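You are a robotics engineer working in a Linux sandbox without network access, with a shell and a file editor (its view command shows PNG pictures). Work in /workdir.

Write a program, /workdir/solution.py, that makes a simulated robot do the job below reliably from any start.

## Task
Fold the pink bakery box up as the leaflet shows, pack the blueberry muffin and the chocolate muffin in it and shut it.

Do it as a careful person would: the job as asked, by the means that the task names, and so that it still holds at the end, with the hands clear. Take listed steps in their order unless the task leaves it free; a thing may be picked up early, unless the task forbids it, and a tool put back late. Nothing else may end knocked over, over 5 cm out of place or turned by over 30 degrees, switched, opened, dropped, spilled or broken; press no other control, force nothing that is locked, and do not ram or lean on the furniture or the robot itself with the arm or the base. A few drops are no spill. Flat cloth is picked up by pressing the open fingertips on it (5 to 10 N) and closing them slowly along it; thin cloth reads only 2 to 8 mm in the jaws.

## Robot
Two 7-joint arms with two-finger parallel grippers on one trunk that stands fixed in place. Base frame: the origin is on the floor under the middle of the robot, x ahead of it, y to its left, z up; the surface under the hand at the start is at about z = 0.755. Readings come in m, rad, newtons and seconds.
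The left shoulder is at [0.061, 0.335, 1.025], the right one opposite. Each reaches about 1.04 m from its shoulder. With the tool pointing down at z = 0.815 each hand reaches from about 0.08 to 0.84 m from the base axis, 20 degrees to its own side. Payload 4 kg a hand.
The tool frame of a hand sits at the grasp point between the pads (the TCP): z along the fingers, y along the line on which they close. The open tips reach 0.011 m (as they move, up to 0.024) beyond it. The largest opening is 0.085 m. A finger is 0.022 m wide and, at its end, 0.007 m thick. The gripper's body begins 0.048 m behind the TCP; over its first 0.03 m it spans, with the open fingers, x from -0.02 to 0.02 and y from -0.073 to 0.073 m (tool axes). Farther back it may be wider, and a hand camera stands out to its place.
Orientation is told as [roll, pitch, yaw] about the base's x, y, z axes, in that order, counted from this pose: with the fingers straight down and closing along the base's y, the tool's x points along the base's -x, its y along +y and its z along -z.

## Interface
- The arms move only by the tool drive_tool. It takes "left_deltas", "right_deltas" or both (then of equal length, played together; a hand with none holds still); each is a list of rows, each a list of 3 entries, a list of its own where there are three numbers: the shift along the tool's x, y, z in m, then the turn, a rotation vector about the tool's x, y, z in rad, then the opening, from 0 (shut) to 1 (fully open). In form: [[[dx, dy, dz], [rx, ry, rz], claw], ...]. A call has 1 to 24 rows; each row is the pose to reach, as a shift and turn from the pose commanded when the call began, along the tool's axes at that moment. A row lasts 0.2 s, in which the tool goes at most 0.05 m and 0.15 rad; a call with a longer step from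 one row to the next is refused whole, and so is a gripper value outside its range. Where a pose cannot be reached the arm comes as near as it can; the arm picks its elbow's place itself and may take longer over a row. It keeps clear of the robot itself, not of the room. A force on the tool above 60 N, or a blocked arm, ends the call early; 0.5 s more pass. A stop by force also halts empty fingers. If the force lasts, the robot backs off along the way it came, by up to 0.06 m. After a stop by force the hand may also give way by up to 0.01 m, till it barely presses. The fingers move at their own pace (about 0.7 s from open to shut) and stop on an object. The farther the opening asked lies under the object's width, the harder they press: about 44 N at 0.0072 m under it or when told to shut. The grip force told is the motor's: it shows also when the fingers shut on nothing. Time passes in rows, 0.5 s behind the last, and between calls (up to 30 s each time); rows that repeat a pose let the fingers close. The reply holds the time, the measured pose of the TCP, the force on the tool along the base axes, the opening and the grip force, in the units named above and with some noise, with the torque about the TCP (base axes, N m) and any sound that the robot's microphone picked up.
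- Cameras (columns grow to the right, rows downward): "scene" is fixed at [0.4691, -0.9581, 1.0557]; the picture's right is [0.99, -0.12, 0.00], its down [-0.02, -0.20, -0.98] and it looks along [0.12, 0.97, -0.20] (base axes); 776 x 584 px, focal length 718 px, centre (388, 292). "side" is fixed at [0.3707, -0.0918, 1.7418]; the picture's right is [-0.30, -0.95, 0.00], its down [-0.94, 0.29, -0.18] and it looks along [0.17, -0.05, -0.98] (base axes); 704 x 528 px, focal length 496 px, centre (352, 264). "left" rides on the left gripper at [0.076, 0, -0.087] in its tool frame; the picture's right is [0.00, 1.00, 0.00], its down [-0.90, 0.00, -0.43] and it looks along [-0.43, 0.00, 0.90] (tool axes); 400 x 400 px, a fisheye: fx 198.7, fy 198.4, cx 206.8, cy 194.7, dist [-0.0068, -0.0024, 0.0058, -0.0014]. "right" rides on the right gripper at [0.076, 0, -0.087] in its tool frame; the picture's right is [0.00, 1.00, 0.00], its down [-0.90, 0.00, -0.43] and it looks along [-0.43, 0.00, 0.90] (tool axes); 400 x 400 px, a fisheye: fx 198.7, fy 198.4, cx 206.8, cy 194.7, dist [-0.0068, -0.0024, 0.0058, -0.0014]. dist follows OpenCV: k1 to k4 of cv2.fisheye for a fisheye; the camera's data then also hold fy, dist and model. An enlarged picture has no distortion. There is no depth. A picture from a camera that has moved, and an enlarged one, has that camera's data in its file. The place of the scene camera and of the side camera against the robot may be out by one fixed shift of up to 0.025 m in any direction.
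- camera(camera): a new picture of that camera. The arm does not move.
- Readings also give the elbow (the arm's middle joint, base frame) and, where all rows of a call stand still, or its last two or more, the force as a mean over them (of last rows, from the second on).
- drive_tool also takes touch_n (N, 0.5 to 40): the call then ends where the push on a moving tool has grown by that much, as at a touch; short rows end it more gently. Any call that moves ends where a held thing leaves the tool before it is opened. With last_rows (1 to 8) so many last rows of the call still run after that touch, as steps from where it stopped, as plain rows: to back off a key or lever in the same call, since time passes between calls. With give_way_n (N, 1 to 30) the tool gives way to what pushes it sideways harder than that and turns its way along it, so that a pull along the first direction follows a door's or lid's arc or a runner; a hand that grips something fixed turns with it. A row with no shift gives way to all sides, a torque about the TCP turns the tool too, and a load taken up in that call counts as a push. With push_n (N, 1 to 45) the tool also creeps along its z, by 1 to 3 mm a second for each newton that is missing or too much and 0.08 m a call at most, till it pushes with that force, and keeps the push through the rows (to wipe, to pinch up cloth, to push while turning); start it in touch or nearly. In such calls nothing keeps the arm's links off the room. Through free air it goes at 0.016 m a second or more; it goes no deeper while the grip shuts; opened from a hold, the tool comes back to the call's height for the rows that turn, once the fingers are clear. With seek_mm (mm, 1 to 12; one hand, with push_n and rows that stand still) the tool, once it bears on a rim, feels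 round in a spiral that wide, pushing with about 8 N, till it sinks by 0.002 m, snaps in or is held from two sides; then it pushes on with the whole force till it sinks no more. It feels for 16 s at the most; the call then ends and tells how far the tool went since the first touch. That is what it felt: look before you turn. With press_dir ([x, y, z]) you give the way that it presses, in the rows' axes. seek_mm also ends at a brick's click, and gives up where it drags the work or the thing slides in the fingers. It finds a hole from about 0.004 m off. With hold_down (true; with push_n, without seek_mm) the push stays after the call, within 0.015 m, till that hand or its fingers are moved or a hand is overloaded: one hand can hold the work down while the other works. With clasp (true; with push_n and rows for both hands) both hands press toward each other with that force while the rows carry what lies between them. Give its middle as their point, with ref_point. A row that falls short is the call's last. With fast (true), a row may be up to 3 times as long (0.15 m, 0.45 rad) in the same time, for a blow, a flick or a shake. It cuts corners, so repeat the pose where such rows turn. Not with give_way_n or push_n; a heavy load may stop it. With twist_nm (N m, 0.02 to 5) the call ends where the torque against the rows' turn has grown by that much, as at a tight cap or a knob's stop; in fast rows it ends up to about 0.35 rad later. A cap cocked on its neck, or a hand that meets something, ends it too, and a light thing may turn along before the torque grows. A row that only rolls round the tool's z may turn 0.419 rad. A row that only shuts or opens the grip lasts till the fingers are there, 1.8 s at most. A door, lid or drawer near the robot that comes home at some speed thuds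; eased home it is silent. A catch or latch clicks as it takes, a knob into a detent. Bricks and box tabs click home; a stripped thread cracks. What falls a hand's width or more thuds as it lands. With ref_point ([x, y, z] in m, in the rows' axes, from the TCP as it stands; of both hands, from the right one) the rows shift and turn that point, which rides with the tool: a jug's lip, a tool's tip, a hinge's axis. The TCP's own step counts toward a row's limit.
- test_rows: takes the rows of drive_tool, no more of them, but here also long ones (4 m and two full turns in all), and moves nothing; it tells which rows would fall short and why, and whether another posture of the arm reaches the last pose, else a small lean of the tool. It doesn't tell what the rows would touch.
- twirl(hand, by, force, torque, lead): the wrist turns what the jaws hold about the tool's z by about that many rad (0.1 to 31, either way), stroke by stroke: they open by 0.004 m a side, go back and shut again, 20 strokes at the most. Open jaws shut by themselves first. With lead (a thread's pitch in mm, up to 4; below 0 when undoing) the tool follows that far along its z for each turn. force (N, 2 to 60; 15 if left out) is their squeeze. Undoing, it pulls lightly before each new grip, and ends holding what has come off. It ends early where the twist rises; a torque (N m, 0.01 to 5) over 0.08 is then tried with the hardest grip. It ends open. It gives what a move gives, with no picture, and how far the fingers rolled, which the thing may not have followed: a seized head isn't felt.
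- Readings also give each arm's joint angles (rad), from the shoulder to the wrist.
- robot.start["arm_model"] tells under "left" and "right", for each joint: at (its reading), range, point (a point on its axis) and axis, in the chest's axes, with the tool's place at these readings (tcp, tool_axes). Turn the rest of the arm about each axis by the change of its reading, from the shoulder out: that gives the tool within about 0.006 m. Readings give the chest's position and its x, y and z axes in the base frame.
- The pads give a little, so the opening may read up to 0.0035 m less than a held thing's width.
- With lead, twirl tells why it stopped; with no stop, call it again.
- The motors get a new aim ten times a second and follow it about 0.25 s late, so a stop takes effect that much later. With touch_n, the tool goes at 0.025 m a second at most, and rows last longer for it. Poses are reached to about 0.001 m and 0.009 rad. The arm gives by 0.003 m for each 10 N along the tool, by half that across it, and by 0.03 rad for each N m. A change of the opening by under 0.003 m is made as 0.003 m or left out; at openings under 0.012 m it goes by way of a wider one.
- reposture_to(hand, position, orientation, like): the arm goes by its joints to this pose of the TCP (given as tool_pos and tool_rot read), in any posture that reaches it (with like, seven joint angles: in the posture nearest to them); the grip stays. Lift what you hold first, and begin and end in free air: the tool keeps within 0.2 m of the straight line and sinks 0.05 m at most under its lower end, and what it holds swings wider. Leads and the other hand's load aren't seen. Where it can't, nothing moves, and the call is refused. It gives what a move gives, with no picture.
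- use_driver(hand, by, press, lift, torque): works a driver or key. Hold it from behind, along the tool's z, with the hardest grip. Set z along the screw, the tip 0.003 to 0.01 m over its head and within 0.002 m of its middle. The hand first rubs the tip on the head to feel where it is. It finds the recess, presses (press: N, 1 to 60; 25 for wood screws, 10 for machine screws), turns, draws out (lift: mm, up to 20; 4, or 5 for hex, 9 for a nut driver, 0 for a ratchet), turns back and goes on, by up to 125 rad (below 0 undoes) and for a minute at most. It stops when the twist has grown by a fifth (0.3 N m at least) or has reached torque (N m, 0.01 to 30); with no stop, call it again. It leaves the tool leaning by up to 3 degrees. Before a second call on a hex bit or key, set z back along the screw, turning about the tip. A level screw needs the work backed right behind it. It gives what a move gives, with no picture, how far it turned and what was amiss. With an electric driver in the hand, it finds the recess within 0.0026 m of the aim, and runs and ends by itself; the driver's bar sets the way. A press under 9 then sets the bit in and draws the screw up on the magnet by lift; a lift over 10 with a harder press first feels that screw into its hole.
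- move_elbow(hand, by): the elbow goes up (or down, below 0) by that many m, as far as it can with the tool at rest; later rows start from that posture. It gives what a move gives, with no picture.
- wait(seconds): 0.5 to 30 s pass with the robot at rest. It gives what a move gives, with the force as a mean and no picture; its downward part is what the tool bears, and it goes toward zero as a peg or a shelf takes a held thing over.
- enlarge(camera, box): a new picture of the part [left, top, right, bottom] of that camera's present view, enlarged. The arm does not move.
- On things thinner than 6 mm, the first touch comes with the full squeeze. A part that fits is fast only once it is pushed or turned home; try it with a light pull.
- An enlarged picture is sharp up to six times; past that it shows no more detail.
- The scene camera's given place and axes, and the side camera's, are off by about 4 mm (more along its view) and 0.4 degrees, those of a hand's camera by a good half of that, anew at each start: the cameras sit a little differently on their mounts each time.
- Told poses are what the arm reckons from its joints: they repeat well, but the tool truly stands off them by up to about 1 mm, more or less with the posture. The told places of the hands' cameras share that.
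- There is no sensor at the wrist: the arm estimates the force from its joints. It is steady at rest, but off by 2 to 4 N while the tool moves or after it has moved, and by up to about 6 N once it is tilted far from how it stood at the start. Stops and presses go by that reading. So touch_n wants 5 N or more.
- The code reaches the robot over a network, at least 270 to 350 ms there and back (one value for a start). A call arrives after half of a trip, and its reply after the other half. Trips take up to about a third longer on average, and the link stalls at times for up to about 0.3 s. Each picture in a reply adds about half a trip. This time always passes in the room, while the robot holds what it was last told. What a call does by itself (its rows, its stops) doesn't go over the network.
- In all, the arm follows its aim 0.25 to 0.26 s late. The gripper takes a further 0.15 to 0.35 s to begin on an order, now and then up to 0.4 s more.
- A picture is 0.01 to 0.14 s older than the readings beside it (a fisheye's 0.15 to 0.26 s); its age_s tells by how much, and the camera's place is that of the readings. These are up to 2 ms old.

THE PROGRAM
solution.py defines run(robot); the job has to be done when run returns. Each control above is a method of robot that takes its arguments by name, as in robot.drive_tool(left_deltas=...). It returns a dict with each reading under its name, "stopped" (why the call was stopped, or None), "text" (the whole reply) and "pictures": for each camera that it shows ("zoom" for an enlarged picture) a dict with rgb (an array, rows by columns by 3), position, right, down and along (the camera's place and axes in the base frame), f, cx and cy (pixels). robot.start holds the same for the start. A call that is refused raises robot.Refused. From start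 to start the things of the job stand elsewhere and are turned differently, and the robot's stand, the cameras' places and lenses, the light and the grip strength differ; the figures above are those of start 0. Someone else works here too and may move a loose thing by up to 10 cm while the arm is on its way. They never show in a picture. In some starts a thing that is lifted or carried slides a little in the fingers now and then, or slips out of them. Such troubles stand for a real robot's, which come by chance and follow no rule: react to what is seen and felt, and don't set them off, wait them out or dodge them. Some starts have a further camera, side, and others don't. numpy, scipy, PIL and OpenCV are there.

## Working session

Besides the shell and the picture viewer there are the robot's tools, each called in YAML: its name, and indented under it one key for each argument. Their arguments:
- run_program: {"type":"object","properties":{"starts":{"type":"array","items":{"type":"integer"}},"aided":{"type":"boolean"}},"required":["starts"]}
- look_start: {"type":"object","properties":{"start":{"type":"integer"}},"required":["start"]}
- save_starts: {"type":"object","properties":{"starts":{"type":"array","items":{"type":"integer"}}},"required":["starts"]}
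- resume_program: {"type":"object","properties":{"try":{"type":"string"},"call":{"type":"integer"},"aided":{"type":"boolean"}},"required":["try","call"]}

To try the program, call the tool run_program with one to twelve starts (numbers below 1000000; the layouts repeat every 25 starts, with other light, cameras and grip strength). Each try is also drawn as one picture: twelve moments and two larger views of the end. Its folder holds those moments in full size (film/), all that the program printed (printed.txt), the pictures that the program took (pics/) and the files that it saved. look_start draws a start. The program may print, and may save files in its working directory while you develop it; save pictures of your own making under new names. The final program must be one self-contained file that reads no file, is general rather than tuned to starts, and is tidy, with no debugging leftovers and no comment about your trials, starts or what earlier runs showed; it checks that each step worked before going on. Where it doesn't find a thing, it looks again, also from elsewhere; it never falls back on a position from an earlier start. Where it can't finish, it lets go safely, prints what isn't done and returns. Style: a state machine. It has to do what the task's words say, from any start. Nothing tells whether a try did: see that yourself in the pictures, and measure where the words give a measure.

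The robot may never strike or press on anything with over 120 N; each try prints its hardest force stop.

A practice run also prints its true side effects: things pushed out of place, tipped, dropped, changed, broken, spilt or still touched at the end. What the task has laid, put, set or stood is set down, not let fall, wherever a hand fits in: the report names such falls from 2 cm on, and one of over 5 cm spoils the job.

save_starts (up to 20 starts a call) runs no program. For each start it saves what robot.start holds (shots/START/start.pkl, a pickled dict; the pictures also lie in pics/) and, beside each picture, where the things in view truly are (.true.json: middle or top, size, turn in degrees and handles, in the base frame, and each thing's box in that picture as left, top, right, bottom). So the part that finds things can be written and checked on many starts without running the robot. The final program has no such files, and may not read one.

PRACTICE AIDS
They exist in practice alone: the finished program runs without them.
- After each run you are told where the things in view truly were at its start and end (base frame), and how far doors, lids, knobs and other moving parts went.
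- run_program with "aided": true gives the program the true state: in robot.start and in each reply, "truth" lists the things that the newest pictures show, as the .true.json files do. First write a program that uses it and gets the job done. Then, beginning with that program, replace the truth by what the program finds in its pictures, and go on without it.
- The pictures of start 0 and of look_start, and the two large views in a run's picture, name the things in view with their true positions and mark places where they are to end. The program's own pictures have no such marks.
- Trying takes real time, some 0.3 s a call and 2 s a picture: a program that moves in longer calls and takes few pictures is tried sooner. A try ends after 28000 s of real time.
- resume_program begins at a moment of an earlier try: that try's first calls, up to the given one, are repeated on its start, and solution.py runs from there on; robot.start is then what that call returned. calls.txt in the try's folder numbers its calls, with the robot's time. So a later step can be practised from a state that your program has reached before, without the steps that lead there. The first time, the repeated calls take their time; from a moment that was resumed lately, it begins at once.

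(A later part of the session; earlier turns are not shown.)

```bash
cd /workdir; cat src/b_eyes.py; cat dev/v0.py
```

```text
# ---------------------------------------------------------------- the pictures

def sample(image, pixels):
    flat = np.ascontiguousarray(pixels.reshape(-1, pixels.shape[-2], 2), np.float32)
    return cv2.remap(image, flat, None, cv2.INTER_LINEAR).reshape(pixels.shape[:-1] + image.shape[2:])


def unit(vectors):
    return vectors / (np.linalg.norm(vectors, axis=-1, keepdims=True) + 1e-9)


def table_grid(xs, ys, height=0):
    return np.stack(np.broadcast_arrays(xs[:, None], ys[None, :], TABLE + height), -1)


class View:
    """One picture of a hand's camera. Its colour has three channels: light, pinkness and warmth."""

    def __init__(self, picture, hand, pose):
        self.hand, self.origin = hand, 1000 * np.array(picture['position'])
        self.axes = np.array([picture[axis] for axis in ('right', 'down', 'along')])
        self.focal, self.centre = np.array([picture['f'], picture['fy']]), np.array([picture['cx'], picture['cy']])
        self.lens, self.mount = np.r_[picture['dist'][::-1], 1], np.zeros(6)
        logs = np.log(cv2.GaussianBlur(picture['rgb'].astype(np.float32), (0, 0), 0.7) + 12)
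        self.colour = logs @ np.float32([[0.3, 1, 1], [0.5, -2.5, 0], [0.2, 1.5, -1]])
        weighed = self.colour * np.float32([1, 1.5, 0.7])
        self.slopes = [cv2.Sobel(weighed, cv2.CV_32F, *order, scale=1 / 8) for order in ((1, 0), (0, 1))]
        free = np.zeros(logs.shape[:2], np.uint8)
        cv2.circle(free, (len(free) // 2,) * 2, 205, 1, -1)
        half, tip = pose.gap / 2, tip_length(pose.gap)
        for side in (-1, 1):
            for outline in (((half - 2, tip + 2), (half + 16, tip + 2), (half + 36, tip - 48), (half - 2, tip - 44)),
                            ((half - 2, tip - 40), (half + 36, tip - 44), (75, -80), (0, -80), (0, -44))):
                corners = np.array([(x * (13 if z > tip - 20 else 20), side * y, z) for y, z in outline for x in (-1, 1)])
                cv2.fillConvexPoly(free, cv2.convexHull(np.int32(self.project(pose.p + corners @ pose.R.T))), 0)
        self.free = cv2.erode(free, np.ones((5, 5)), borderValue=0).astype(np.float32)

    def eye(self):
        return self.origin + self.mount[:3] @ self.axes

    def project(self, points):
        rays = (points - self.eye()) @ self.axes.T
        rays = rays + np.cross(rays, np.radians(self.mount[3:]))
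        radius = np.hypot(rays[..., 0], rays[..., 1]) + 1e-9
        angle = np.arctan2(radius, rays[..., 2])
        scale = angle * np.polyval(self.lens, np.minimum(angle, 1.3) ** 2) / radius
        return self.centre + self.focal * rays[..., :2] * scale[..., None]

    def at(self, points):
        """The colour at these points of the room, and whether each is in free view."""
        pixels = self.project(points)
        return sample(self.colour, pixels), sample(self.free, pixels) > 0.99

    def contrast(self, pixels, normals):
        """How sharply the colour changes across these pixels."""
        across = sum(sample(slope, pixels) * normals[..., i:i + 1] for i, slope in enumerate(self.slopes))
        return np.linalg.norm(across, axis=-1)

    def nearest_edges(self, pixels, normals, reach, favour=None):
        """For each pixel, how far along its normal the likeliest edge lies, and how clear that edge is."""
        steps = np.arange(-reach - 1, reach + 1.1, 0.5)
        line = pixels[:, None] + steps[:, None] * normals[:, None]
        strength = self.contrast(line, normals[:, None]) * sample(self.free, line)
        before, middle, after = strength[:, :-2], strength[:, 1:-1], strength[:, 2:]
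        merit = np.tanh(middle / 0.12) * (middle >= before) * (middle > after)
        if favour:
            merit = merit * favour(line[:, 1:-1])
        pick = np.arange(len(pixels)), np.argmax(merit * np.exp(-0.5 * (steps[1:-1] / reach) ** 2), 1)
        shift = 0.25 * (after - before)[pick] / ((2 * middle - before - after)[pick] + 1e-6)
        return steps[1:-1][pick[1]] + np.clip(shift, -0.3, 0.3), merit[pick]


def rim_points():
    """Points along all edges of the flat blank, their outward normals, their panels and whether they lie on a crease."""
    found = []
    for index, (name, panel) in enumerate(PANELS.items()):
        outline = np.array(panel.outline, float)
        for a, b in zip(outline, np.roll(outline, -1, 0)):
            count, normal = max(1, round(np.linalg.norm(b - a) / 5)), unit(np.array([b[1] - a[1], a[0] - b[0]]))
            for point in a + (b - a) * (np.arange(count)[:, None] + 0.5) / count:
                beyond = [other for other, each in PANELS.items() if other != name
                          and cv2.pointPolygonTest(np.float32(each.outline), tuple(point + 0.4 * normal), False) > 0]
                if panel.parent not in beyond:
                    found.append((*point, 0, *normal, 0, index, list(PANELS).index(beyond[0]) if beyond else 0))
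    found = np.array(found)
    return found[:, :3], found[:, 3:6], found[:, 6].astype(int), found[:, 7].astype(int)


def panel_map():
    """Which panel lies at each half millimetre of the flat blank, counted from 1."""
    image = np.zeros((1024, 1024), np.uint8)
    for index, panel in enumerate(PANELS.values()):
        cv2.fillPoly(image, [np.int32(np.round(2 * np.array(panel.outline) + 512))], index + 1)
    return image


RIM, RIM_NORMAL, RIM_PANEL, RIM_CHILD = rim_points()
PANEL_MAP = panel_map()


def stacked_frames(box):
    frames = box.frames()
    return tuple(np.array([frames[name][i] for name in PANELS]) for i in (0, 1))


def card_ahead(frames, eye, points):
    """For each point, how far along the ray from the eye the first card lies (inf where there is none)."""
    R, shift = frames
    start, rays = np.einsum('pi,pij->pj', eye - shift, R), unit(points - eye) @ R
    distance = -start[:, 2:] / np.where(np.abs(rays[..., 2]) < 1e-6, 1e-6, rays[..., 2])
    cell = np.clip(2 * (start[:, None, :2] + distance[..., None] * rays[..., :2]) + 512.5, 0, 1023).astype(int)
    hit = (PANEL_MAP[cell[..., 1], cell[..., 0]] == np.arange(1, len(R) + 1)[:, None]) & (distance > 0)
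    return np.where(hit, distance, np.inf).min(0)


class Edges:
    """The edges of a box that a view should show."""

    def __init__(self, box, view):
        self.view = view
        frames, eye = stacked_frames(box), view.eye()
        R, shift = frames[0][RIM_PANEL], frames[1][RIM_PANEL]
        points = np.einsum('nij,nj->ni', R, RIM) + shift
        rays, along = unit(points - eye), np.einsum('nij,nj->ni', R, np.cross(W, RIM_NORMAL))
        facing = -np.sum(rays * R[..., 2], 1)
        aside = np.cross(rays, along) * np.sign(facing)[:, None]
        distance, bend = np.linalg.norm(points - eye, axis=1), np.abs(list(box.folds.values()))[RIM_CHILD]
        pixels = view.project(points)
        shown = ((RIM_CHILD == 0) | (bend > 40)) & (sample(view.free, pixels) > 0.99)
        shown &= (card_ahead(frames, eye, points) > distance - 3) & (np.linalg.norm(aside, axis=1) > 0.25)
        shown &= (pixels > 3).all(1) & (pixels < len(view.free) - 4).all(1)
        self.index = np.flatnonzero(shown)
        points, aside, distance, self.pixels = points[shown], unit(aside[shown]), distance[shown], pixels[shown]
        self.flat = RIM[shown] + HALF * np.outer(np.sign(facing[shown]), W)
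        tangent = view.project(points + along[shown]) - self.pixels
        self.normals = unit(tangent[:, ::-1] * (1, -1))
        self.normals *= np.sign(np.sum(self.normals * (view.project(points + aside) - self.pixels), 1))[:, None]
        sides = [np.isfinite(card_ahead(frames, eye, points + aside * distance[:, None] * way)) for way in (-0.012, 0.012)]
        self.outline = sides[0].astype(int) - sides[1]
        behind = card_ahead(frames, eye, points + aside * distance[:, None] * 0.012)
        self.seam = (RIM_CHILD[shown] == 0) & (np.abs(behind - distance) < 5)

    def place(self, frames):
        R, shift = (each[RIM_PANEL[self.index]] for each in frames)
        return self.view.project(np.einsum('nij,nj->ni', R, self.flat) + shift)

    def favour(self, line):
        """An edge of the box's outline is pinker on its inner side."""
        out = 2 * (self.normals * self.outline[:, None])[:, None]
        drop = (sample(self.view.colour, line - out) - sample(self.view.colour, line + out))[..., 1]
        return np.where(self.outline[:, None], np.clip(drop / 0.1, 0, 1), 0.5 * ~self.seam[:, None])


def refine(boxes, views, loose=(), reaches=(6, 4, 3, 2, 2), mounts=None):
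    """Moves each box until its edges lie on those of its views; loose creases may turn, and so may camera mounts."""
    size = 3 + len(loose)
    first = np.concatenate([[box.x, box.y, box.yaw] + [box.folds[name] for name in loose] for box in boxes]
                           + [np.zeros(6) for _ in mounts or ()])
    spread = np.array(([30, 30, 15] + [8] * len(loose)) * len(boxes) + [2.5, 2.5, 3.5, 0.25, 0.25, 0.25] * len(mounts or ()))

    def unpack(values):
        for i, hand in enumerate(mounts or ()):
            mounts[hand][:] = values[size * len(boxes) + 6 * i:][:6]
        return [Box(*part[:3], {**box.folds, **dict(zip(loose, part[3:]))})
                for box, part in zip(boxes, values[:size * len(boxes)].reshape(-1, size))]
    values = first.copy()
    for reach in reaches:
        edges = [[Edges(box, view) for view in group] for box, group in zip(unpack(values), views)]

        def across(values):
            frames = [stacked_frames(box) for box in unpack(values)]
            return np.concatenate([np.sum(each.place(frame) * each.normals, 1)
                                   for frame, group in zip(frames, edges) for each in group])
        error, clear = np.hstack([each.view.nearest_edges(each.place(stacked_frames(box)), each.normals, reach, each.favour)
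                                  for box, group in zip(unpack(values), edges) for each in group])
        here = across(values)
        slope = np.column_stack([(across(values + nudge) - here) / 0.05 for nudge in 0.05 * np.eye(len(values))])
        step = np.zeros(len(values))
        for scale in np.geomspace(reach, max(0.5, reach / 4), 5):
            weight = clear ** 2 / (1 + ((error - slope @ step) / scale) ** 2) ** 2
            step = np.linalg.solve(slope.T * weight @ slope + np.diag(spread ** -2.0),
                                   slope.T * weight @ error + (first - values) / spread ** 2)
        values = values + step
    return unpack(values)


def agreement(box, views):
    """The share of the box's expected outline that the views show."""
    found = []
    for view in views:
        edges = Edges(box, view)
        error, clear = view.nearest_edges(edges.place(stacked_frames(box)), edges.normals, 2, edges.favour)
        found += list(((np.abs(error) < 1.5) & (clear > 0.25))[edges.outline != 0])
    return np.sum(found) / max(len(found), 60)


def find_blank(views):
    """Searches the whole table for the flat blank."""
    xs, ys = np.arange(100, 1100, 5.0), np.arange(-700, 500, 5.0)
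    colours, free = map(np.array, zip(*(view.at(table_grid(xs, ys)) for view in views)))
    pink = np.sum(np.clip(colours[..., 1], -0.1, 0.4) * free, 0) / np.maximum(free.sum(0), 1)
    pink = np.float32(np.where(free.any(0), pink, 0.12))
    best = (-np.inf,)
    for yaw in range(-180, 180, 3):
        offsets = table_grid(np.arange(-54, 55) * 5.0, np.arange(-54, 55) * 5.0) @ rot(W, yaw)
        inside = np.float32(sample(PANEL_MAP, 2 * offsets[..., :2] + 512) > 0)
        shape = inside - cv2.blur(inside, (7, 7))
        _, score, _, (column, row) = cv2.minMaxLoc(cv2.filter2D(pink, -1, shape))
        best = max(best, (score, xs[row], ys[column], yaw))
    return Box(*best[1:])


def find_table_edge(views, box):
    """The table's near edge, as the x where it crosses y = 0 and its slope dx/dy."""
    xs, ys = np.arange(box.x - 330, box.x), np.arange(-500, 200, 10.0)
    grid = table_grid(xs, ys)
    covered = cv2.dilate(sample(PANEL_MAP, 2 * box.local(grid)[..., :2] + 512), np.ones((15, 3))) > 0
    steps = 0
    for view in views:
        colour, free = view.at(grid)
        red = (0.6 * colour[..., 2] + 0.4 * colour[..., 1]).astype(np.float32)
        wide = cv2.filter2D(red, -1, np.float32([-1] * 14 + [0] + [1] * 14)[:, None] / 14)
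        narrow = cv2.filter2D(red, -1, np.float32([-1] * 3 + [0] + [1] * 3)[:, None] / 3)
        usable = cv2.erode(np.uint8(free & ~covered), np.ones((29, 1)), borderValue=0)
        steps = steps + usable * np.sqrt(np.clip(wide, 0, 0.3) * np.clip(narrow, 0, 0.3))
    scores = []
    for slope in np.arange(-0.15, 0.15, 0.004):
        rows = np.arange(len(xs))[:, None] + slope * ys
        sums = sample(np.float32(steps), np.stack(np.broadcast_arrays(np.arange(len(ys)), rows), -1)).mean(1)
        scores.append((sums.max(), xs[sums.argmax()], slope))
    score, x, slope = max(scores)
    return (x, slope) if score > 0.025 else None
import pickle,json,glob,sys,time
for f in ('a_core','b_eyes'): exec(open(f'/workdir/src/{f}.py').read())
np.set_printoptions(precision=1,suppress=True,linewidth=200)
class R0:
    def __init__(s,d): s.start=d
def truth(s):
    T={}
    for f in sorted(glob.glob(f'/workdir/shots/{s}/pics/*.true.json')):
        for t in json.load(open(f))['things']: T[t['name']]=t
    return T
def overlay(box,view,rgb,k=2):
    im=cv2.resize(rgb[...,::-1],None,fx=k,fy=k,interpolation=cv2.INTER_CUBIC);im[cv2.resize(view.free,None,fx=k,fy=k)<.5]//=2
    e=Edges(box,view)
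    for p,o,s in zip(e.place(stacked_frames(box)),e.outline,e.seam): cv2.circle(im,tuple(np.int32(np.round((p*k+(k-1)/2)*16))),12,(0,255,0) if o else (0,0,255) if s else (255,128,0),-1,shift=4)
    return im
if __name__=='__main__':
  T=[]
  for s in range(40):
    d=pickle.load(open(f'/workdir/shots/{s}/start.pkl','rb'));A=Arms(R0(d));t0=time.time()
    views=[View(d['pictures'][NAME[h]],h,A.aim[h]) for h in NAME];t=truth(s)['pink bakery box']
    b=find_blank(views);b0=b;b,=refine([b],[views]);e=find_table_edge(views,b)
    print(s,np.array([b0.x,b0.y,b0.yaw])-[1000*t['centre'][0],1000*t['centre'][1],t['yaw']],np.array([b.x,b.y,b.yaw])-[1000*t['centre'][0],1000*t['centre'][1],t['yaw']],round(agreement(b,views),2),e and (round(e[0]),round(np.degrees(e[1]),1)),round(time.time()-t0,1))
    if s in (0,7,2):
        im=overlay(b,views[1],d['pictures']['right']['rgb'])
        for y in range(-500,200,20): cv2.circle(im,tuple(np.int32(2*views[1].project(np.array([e[0]+e[1]*y,y,TABLE]))+1)),1,(0,255,255),-1)
        T.append(im[100:650,200:750])
  cv2.imwrite('/workdir/pics/m.png',np.hstack(T))
```

```bash
cd /workdir; cat src/c_moves.py
```

```text
# ---------------------------------------------------------------- the folds

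PARK = (175, -25, 125), attitude(45)
SCOOP = attitude(15, 25, 90)
LID_CREASE = np.array([0, 44.5, 62.7])


def under_front_edge(edge):
    """The fingertip that carries the front wall's free edge on its side."""
    tip = edge - 11 * SCOOP[:, 0] + 16 * SCOOP[:, 2]
    return (35, tip[1], tip[2]), SCOOP, 0, 14


def rolling(outer, inner, lean, depth):
    """One finger on the inner wall and one behind the outer wall, which stand at these angles."""
    R, foot = attitude(lean, 8, 270), np.array([WIDTH, -4, HALF])
    spread, behind = -R[:, 1], outward(outer - 90)
    point = foot + WALL * outward(outer) + 4.9 * outward(outer + inner / 2) + depth * outward(outer + inner)
    normal = outward(outer + inner - 90)
    first = point + normal * (HALF - (FINGER * (0, 1, 1) @ R.T @ normal).min())
    gap = 57 if inner < 90 else min(70, (HALF + (foot - first) @ behind) / (spread @ behind))
    return first + spread * gap / 2, R, gap, 15


def straddling(crease, out, angle, R):
    """The near finger on a flap of the upright lid, folded by this angle, and the far one behind the lid."""
    point = crease + 34 * (out * cos(angle) - V * sin(angle))
    first = clear_of(point, V * cos(angle) + out * sin(angle), R, [-np.sign(R[1, 1])])
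    gap = np.interp(angle, (90, 120), (70, 35)) if angle < 120 else crease[1] + HALF - first[1]
    return first + V * gap / 2, R, gap, 14


def pinching(lid, tuck, depth, lean):
    """The near finger on the tuck at this depth and the far one on the lid, their ridge between the two."""
    ridge, spread, normal = LID_CREASE + LID * backward(90 + lid), backward(lean), backward(lid)
    near = ridge + depth * backward(90 + lid + tuck) + HALF * backward(lid + tuck)
    gap = (HALF + (ridge - near) @ normal) / (spread @ normal)
    return near + spread * gap / 2 - 4 * U, attitude(0, lean), gap, 7


def pressing(lid, lean, gap):
    """The far finger on the middle of the lid and the near one clear of it."""
    far = LID_CREASE + 47 * backward(90 + lid) + HALF * backward(lid)
    return far - backward(lean) * gap / 2 - 4 * U, attitude(0, lean), gap, 5


class Hands:
    """The two hands' moves on the box. Each fold begins and ends with both hands parked beside the box."""

    def __init__(self, arms):
        self.arms, self.box = arms, None

    def go(self, ways):
        self.arms.go({hand: [self.box.pose(hand, *pose) for pose in way] for hand, way in ways.items()})

    def park(self):
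        self.go({hand: [PARK] for hand in NAME})

    def stay(self, seconds):
        self.arms.call('wait', seconds=seconds)

    def slide(self, goal):
        """Cages the flat blank at two opposite inside corners and slides it to the goal."""
        start, diagonal = self.box, 1 if self.box.yaw > goal.yaw else -1

        def corners(box, spare, w, step):
            return [box.pose(hand, (123.7 + spare, -hand * diagonal * (51.5 + spare), w), attitude(), 0, step)
                    for hand in NAME]
        a, b = np.array([start.x, start.y, start.yaw]), np.array([goal.x, goal.y, goal.yaw])
        path = [Box(*a + (b - a) * (f, min(1, 1.5 * f), f)) for f in np.linspace(0, 1, 7)[1:]]
        way = [corners(start, 9, 80, 45), corners(start, 9, 8, 30), corners(start, 9, -1.5, 5), corners(start, 1, -1.5, 5)]
        way += [corners(box, 1, -1.5, 12) for box in path]
        way += [corners(goal, -1, -1.5, 3), corners(goal, 5, 3, 5), corners(goal, 5, 80, 45)]
        self.arms.go(dict(zip(NAME, map(list, zip(*way)))))
        self.box = goal
        self.park()

    def lift_lid(self):
        """Breaks the back crease by tilting the floor up from the table's edge, so that the lid rises."""
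        R = attitude(25)
        press = clear_of(np.array([30, 68, HALF]), W, R)

        def tilt(floor, front):
            return under_front_edge(DEPTH * V + 2 * DEPTH * backward(180 - floor) + WALL * backward(180 - floor - front))
        self.go({RIGHT: [(press + 25 * W, R), (press + 5 * W, R, 0, 15), (press - 7 * W, R, 0, 6)],
                 LEFT: [((35, -140, 60), SCOOP)]})
        self.go({LEFT: [((35, -135, -18), SCOOP)] + [tilt(*angles) for angles in (
            (0, -5), (0, 5), (0, 15), (2, 25), (6, 33), (14, 38), (25, 40), (36, 42), (48, 44))]})
        self.stay(3)
        self.go({LEFT: [tilt(30, 35), tilt(15, 25), ((35, -140, 60), SCOOP), ((90, -130, 120), SCOOP)]})
        self.go({RIGHT: [(press + 10 * W, R, 0, 6), ((120, 55, 120), R)]})
        self.park()

    def fold_back(self):
        """Gets under the raised lid, stands the back wall up and folds it far over, so that it stays up."""
        hold = attitude(25, 50, 270)
        press = clear_of(np.array([45, -22, HALF]), W, hold)

        def behind_lid(back, lid, along, off, u, camera):
            tip = DEPTH * V + WALL * backward(back) + along * backward(back + lid) + off * backward(back + lid - 90)
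            return tip + u * U, attitude(45, 0, camera), 0, 15

        def on_wall(back, lean=45):
            R = attitude(lean, 0, 90)
            return clear_of((40, DEPTH, HALF) + 50 * backward(back), backward(back - 90), R), R, 0, 12
        under = attitude(45, 0, 0)
        self.go({LEFT: [(press + (10, -20, 80), hold), (press + 10 * W, hold, 0, 25), (press - 10 * W, hold, 0, 6)],
                 RIGHT: [((175, 110, 120), under), ((165, 205, 90), under)]})
        self.go({RIGHT: [((110, 205, 40), under), ((100, 205, 14), under), ((50, 205, 14), under, 0, 15)]
                 + [behind_lid(*pose) for pose in (
                     (22, 5, 102, 24, 48, 10), (35, 12, 102, 24, 48, 30), (48, 20, 102, 20, 48, 55),
                     (60, 28, 102, 14, 48, 80), (72, 35, 102, 12, 48, 90), (80, 28, 50, 13, 44, 90),
                     (86, 20, 15, 13, 40, 90))]
                 + [on_wall(90), on_wall(105), on_wall(120), on_wall(135, 42), on_wall(150, 38)]})
        self.stay(5)
        self.go({RIGHT: [on_wall(a) for a in (130, 110, 90, 75)] + [((175, 100, 100), attitude(45, 0, 90))]})
        self.go({LEFT: [(press + 5 * W, hold, 0, 6), (press + (10, -20, 80), hold)],
                 RIGHT: [((180, 100, 110), attitude(45, 0, 90))]})
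        self.park()

    def fold_front(self):
        """Takes the front wall up from the table's edge, folds it far over and sets it just short of upright."""
        hold = attitude(50, 0, 90)
        press = clear_of(np.array([58, 27, HALF]), W, hold)

        def on_wall(a):
            if a < 105:
                return under_front_edge(-DEPTH * V + WALL * backward(180 - a))
            return clear_of((35, -DEPTH, HALF) + 47 * backward(180 - a), backward(270 - a), SCOOP), SCOOP, 0, 14
        self.go({RIGHT: [((170, -5, 100), hold), (press + (20, -8, 20), hold), (press + 5 * W, hold, 0, 15),
                         (press - 9 * W, hold, 0, 6)],
                 LEFT: [((35, -140, 60), SCOOP)]})
        self.go({LEFT: [((35, -135, -18), SCOOP)] + [on_wall(a) for a in (*range(-5, 156, 10), 162)]})
        self.stay(6)
        self.go({LEFT: [on_wall(a) for a in (140, 115, 95)]
                 + [((35, v, w), SCOOP, 0, step) for v, w, step in (
                     (-62, 78, 20), (-15, 78, 25), (-15, 52, 20), (-34, 52, 7), (-34, 52, 7), (-20, 56, 10), (-25, 100, 45))]})
        self.go({RIGHT: [(press + 5 * W, hold, 0, 6), (press + (80, -25, 100), hold)]})
        self.park()

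    def fold_ears(self, hand, ends):
        """Folds the ears at these ends (1 back, -1 front) far in, while the other hand holds the floor down."""
        R, hold = attitude(55, 0, 270), attitude(12, 0, 270)
        press = clear_of(np.array([0, -14, HALF]), W, hold)

        def on_ear(end, a):
            point = np.array([73.5 + 28 * cos(a), end * (DEPTH - 28 * sin(a)), 12])
            return clear_of(point, np.array([sin(a), end * cos(a), 0]), R), R, 0, 12
        self.go({-hand: [(press + (20, 0, 100), hold), (press + 12 * W, hold, 0, 25), (press - 10 * W, hold, 0, 6)],
                 hand: [((155, -20, 100), R), ((150, 0, 28), R)]})
        for end in ends:
            self.go({hand: [((150, 76 * end, 20), R), ((102, 74 * end, 12), R)]
                     + [on_ear(end, a) for a in (*range(0, 156, 15), 159)]})
            self.stay(6)
            self.go({hand: [on_ear(end, a) for a in (135, 115, 95, 75)] + [((150, 10 * end, 24), R)]})
        self.go({-hand: [(press + 10 * W, hold, 0, 6), (press + (20, 0, 100), hold)],
                 hand: [((155, 0, 30), R), ((155, -20, 100), R)]})
        self.park()

    def fold_side(self, hand):
        """Stands a side wall up and rolls its inner wall over the ears. Tells the wall's thickness then."""
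        R, hold, holder = attitude(45), attitude(35), -hand
        grip = np.array([25, -44.5, 42])
        tilt, pivot = rot(V, 12), WIDTH * U

        def on_wall(a):
            return clear_of((WIDTH, -8, 0) + 50 * outward(a), outward(a - 90), R), R, 0, 12
        self.go({holder: [(grip + (25, -3, 45), hold, 50), (grip, hold, 50, 20)]
                 + [(grip, hold, gap) for gap in (30, 15, 0, 0)] + [(grip + 4 * W, hold, 0, 3)],
                 hand: [((228, -8, 60), R)]})
        if not 0.3 < self.arms.measured(holder).gap < 4:
            raise Trouble('the front wall is not between the fingers')
        self.go({holder: [(pivot + tilt @ (grip + 8 * W - pivot), tilt @ hold, 0, 10)], hand: [((225, -8, 16), R)]})
        self.go({hand: [((178, -8, 16), R, 0, 20)]})
        self.go({holder: [(grip, hold, 0, 5)]})
        self.go({hand: [on_wall(a) for a in (45, 60, 75, 91)]})
        self.stay(4)
        way = [rolling(*pose) for pose in (
            (50, 0, 45, 35), (62, 30, 45, 38), (72, 50, 45, 40), (82, 70, 42, 42), (90, 90, 36, 42),
            (90, 110, 28, 42), (90, 125, 16, 44), (90, 138, 5, 46), (90, 146, -3, 46))]
        low = way[-1][0][2]
        for gap, lean, rise in ((26, -2, 0.5), (21, -1, 1), (16, 0, 1.5), (11, 0, 2), (6, 0, 2.5), (0, 0, 2.5)):
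            way += [((76.6 - max(gap, 6) / 2, -4, low + rise), attitude(lean, 8, 270), gap, 15)] * 2
        self.go({hand: [on_wall(70), on_wall(50), ((190, -4, 70), attitude(45, 4, 225), 50)] + way + way[-2:]})
        thickness = self.arms.measured(hand).gap
        self.arms.grip(hand, 25)
        self.go({hand: [((76, -10, 110), attitude(0, 8, 270), 25), ((150, -20, 125), attitude(25, 4, 250), 25)]})
        self.arms.grip(holder, 40)
        self.go({holder: [(grip + (30, 0, 50), hold, 40, 25)]})
        self.park()
        return thickness

    def hold_side(self):
        """The left hand takes the box by its left wall."""
        R = attitude(0, 25, 270)
        self.go({LEFT: [((76, -50, 105), R, 30), ((73.4, -38, 78), R, 30), ((73.4, -24, 47), R, 30, 15),
                        ((73.4, -24, 47), R, 15)]})
        if not 4 < self.arms.grip(LEFT, 0) < 10:
            raise Trouble('the side wall is not between the fingers')

    def free_side(self):
        self.arms.grip(LEFT, 25)
        self.go({LEFT: [((73.4, -50, 105), attitude(0, 25, 270), 25)]})

    def lean_back(self):
        """Leans the back wall out, which makes room for a hand in the box."""
        R = attitude(25, 0, 270)

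        def on_wall(a):
            return clear_of((35, DEPTH, HALF) + 52 * backward(a), backward(a + 90), R), R, 0, 8
        self.hold_side()
        self.go({RIGHT: [((55, 5, 100), R), ((38, 10, 55), R, 0, 25)] + [on_wall(a) for a in (85, 70, 60, 60, 60)]
                 + [((45, 20, 70), R), ((70, 0, 115), R)]})
        self.free_side()
        self.park()

    def fold_tuck(self):
        """Creases the tuck only a little: its spring against the front wall is what keeps the lid shut."""
        R, crease = attitude(15), np.array([5, 47.5, 147.2])
        way = [straddling(crease, W, a, R) for a in (0, 15, 30, 45, 60, 75, 90, 105, 112)]
        self.go({LEFT: [((60, -30, 225), R, 70), ((20, 110, 225), R, 70), ((5, 110, 182), R, 70)] + way + way[-1:] * 3})
        self.stay(2)
        self.go({LEFT: way[7:2:-1] + [(way[3][0] + 45 * W, R, 70), ((150, 70, 220), attitude(40), 70)]})

    def fold_wing(self, hand):
        R, crease = attitude(75), np.array([67.6, 47.5, 110])
        way = [straddling(crease, U, a, R) for a in (*range(0, 151, 15), 163)]
        self.go({hand: [((155, 40, 160), R, 70), ((150, 115, 120), R, 70), ((100, 115, 110), R, 70)] + way + way[-1:] * 3})
        self.stay(5)
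        self.go({hand: way[10:5:-1] + [((155, 45, 120), R, 70)]})

    def fold_far_flaps(self):
        """The right hand clamps the lid upright by its wing's root; the left folds the tuck and the other wing."""
        folds = self.box.folds

        def clamp(u, back, lid, gap, step=45):
            tip = (u, DEPTH, HALF) + WALL * backward(back) + 21 * backward(back + lid)
            return tip, attitude(85, back + lid - 90), gap, step
        back, lid = folds['back'], folds['lid']
        self.hold_side()
        self.go({RIGHT: [clamp(170, back, lid, 60), clamp(130, back, lid, 60), clamp(56, back, lid, 60, 20)]
                 + [clamp(56, back, lid, gap) for gap in (40, 20, 0, 0, 0)]})
        if not 0.3 < self.arms.measured(RIGHT).gap < 4:
            raise Trouble('the lid is not between the fingers')
        self.go({RIGHT: [clamp(56, (back + 86) / 2, lid / 2, 0, 5), clamp(56, 86, 4, 0, 5)]})
        self.free_side()
        if folds['tuck'] < 45:
            self.fold_tuck()
        else:
            self.go({LEFT: [PARK]})
        if folds['left wing'] < 85:
            self.fold_wing(LEFT)
        self.arms.grip(RIGHT, 50)
        self.go({RIGHT: [clamp(160, 86, 4, 50)]})
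        self.park()

    def fold_near_wing(self):
        self.hold_side()
        self.fold_wing(RIGHT)
        self.free_side()
        self.park()

    def backing(self, end, spare, step=45):
        """The right hand's finger beside the back wall (end 1) or the front wall (end -1)."""
        R = attitude(55, 3 if end < 0 else -8, 270)
        return clear_of(np.array([50, end * (DEPTH + spare), 42]), end * V, R), R, 0, step

    def beside(self, end):
        tip, R, _, _ = self.backing(end, 14)
        return tip + (65, 0, 20), R

    def shut(self):
        """Steers the tuck in behind the front wall and presses the lid home, the right hand backing the box."""
        tuck = self.box.folds['tuck'] - 6
        tip, R, gap, _ = pinching(0, tuck, 33, 0)
        self.go({RIGHT: [self.beside(1), self.backing(1, 14, 25), self.backing(1, 0.5, 6)],
                 LEFT: [((130, -5, 215), attitude(15), gap), (tip + 45 * W, R, gap), (tip + 10 * W, R, gap, 20)]})
        self.go({LEFT: [pinching(0, a, 33, 0) for a in np.linspace(tuck, 113, 7)] + [pinching(*pose) for pose in (
            (10, 113, 33, 2), (20, 113, 32, 5), (30, 113, 31, 8), (40, 113, 29, 10), (48, 113, 28, 12),
            (54, 113, 27, 12), (60, 111, 25, 12), (65, 108, 22, 12), (70, 105, 19, 12), (75, 102, 16, 12))]})
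        self.go({RIGHT: [self.backing(1, 8, 6), self.beside(1), self.beside(-1), self.backing(-1, 14, 25),
                         self.backing(-1, 0, 6)]})
        self.go({LEFT: [pressing(75, 9, 46), pressing(76, 5, 54), pressing(78, 2, 64)]
                 + [pressing(a, 2, 70) for a in (80, 84, 88, 92, 96)]})
        self.square_up()

    def press_home(self):
        """Presses a lid that is nearly shut and squares the front wall."""
        tip, R, gap, _ = pressing(80, 2, 70)
        self.go({LEFT: [(tip + (30, 0, 50), R, gap), (tip, R, gap, 20), pressing(96, 2, 70)],
                 RIGHT: [self.beside(-1), self.backing(-1, 16, 25)]})
        self.square_up()

    def square_up(self):
        self.go({RIGHT: [self.backing(-1, -3, 4)]})
        self.stay(3)
        tip, R, gap, _ = pressing(80, 2, 70)
        self.go({LEFT: [(tip, R, gap, 6), (tip + (30, 0, 60), R, gap)],
                 RIGHT: [self.backing(-1, 10, 6), self.beside(-1)]})
        self.park()
```

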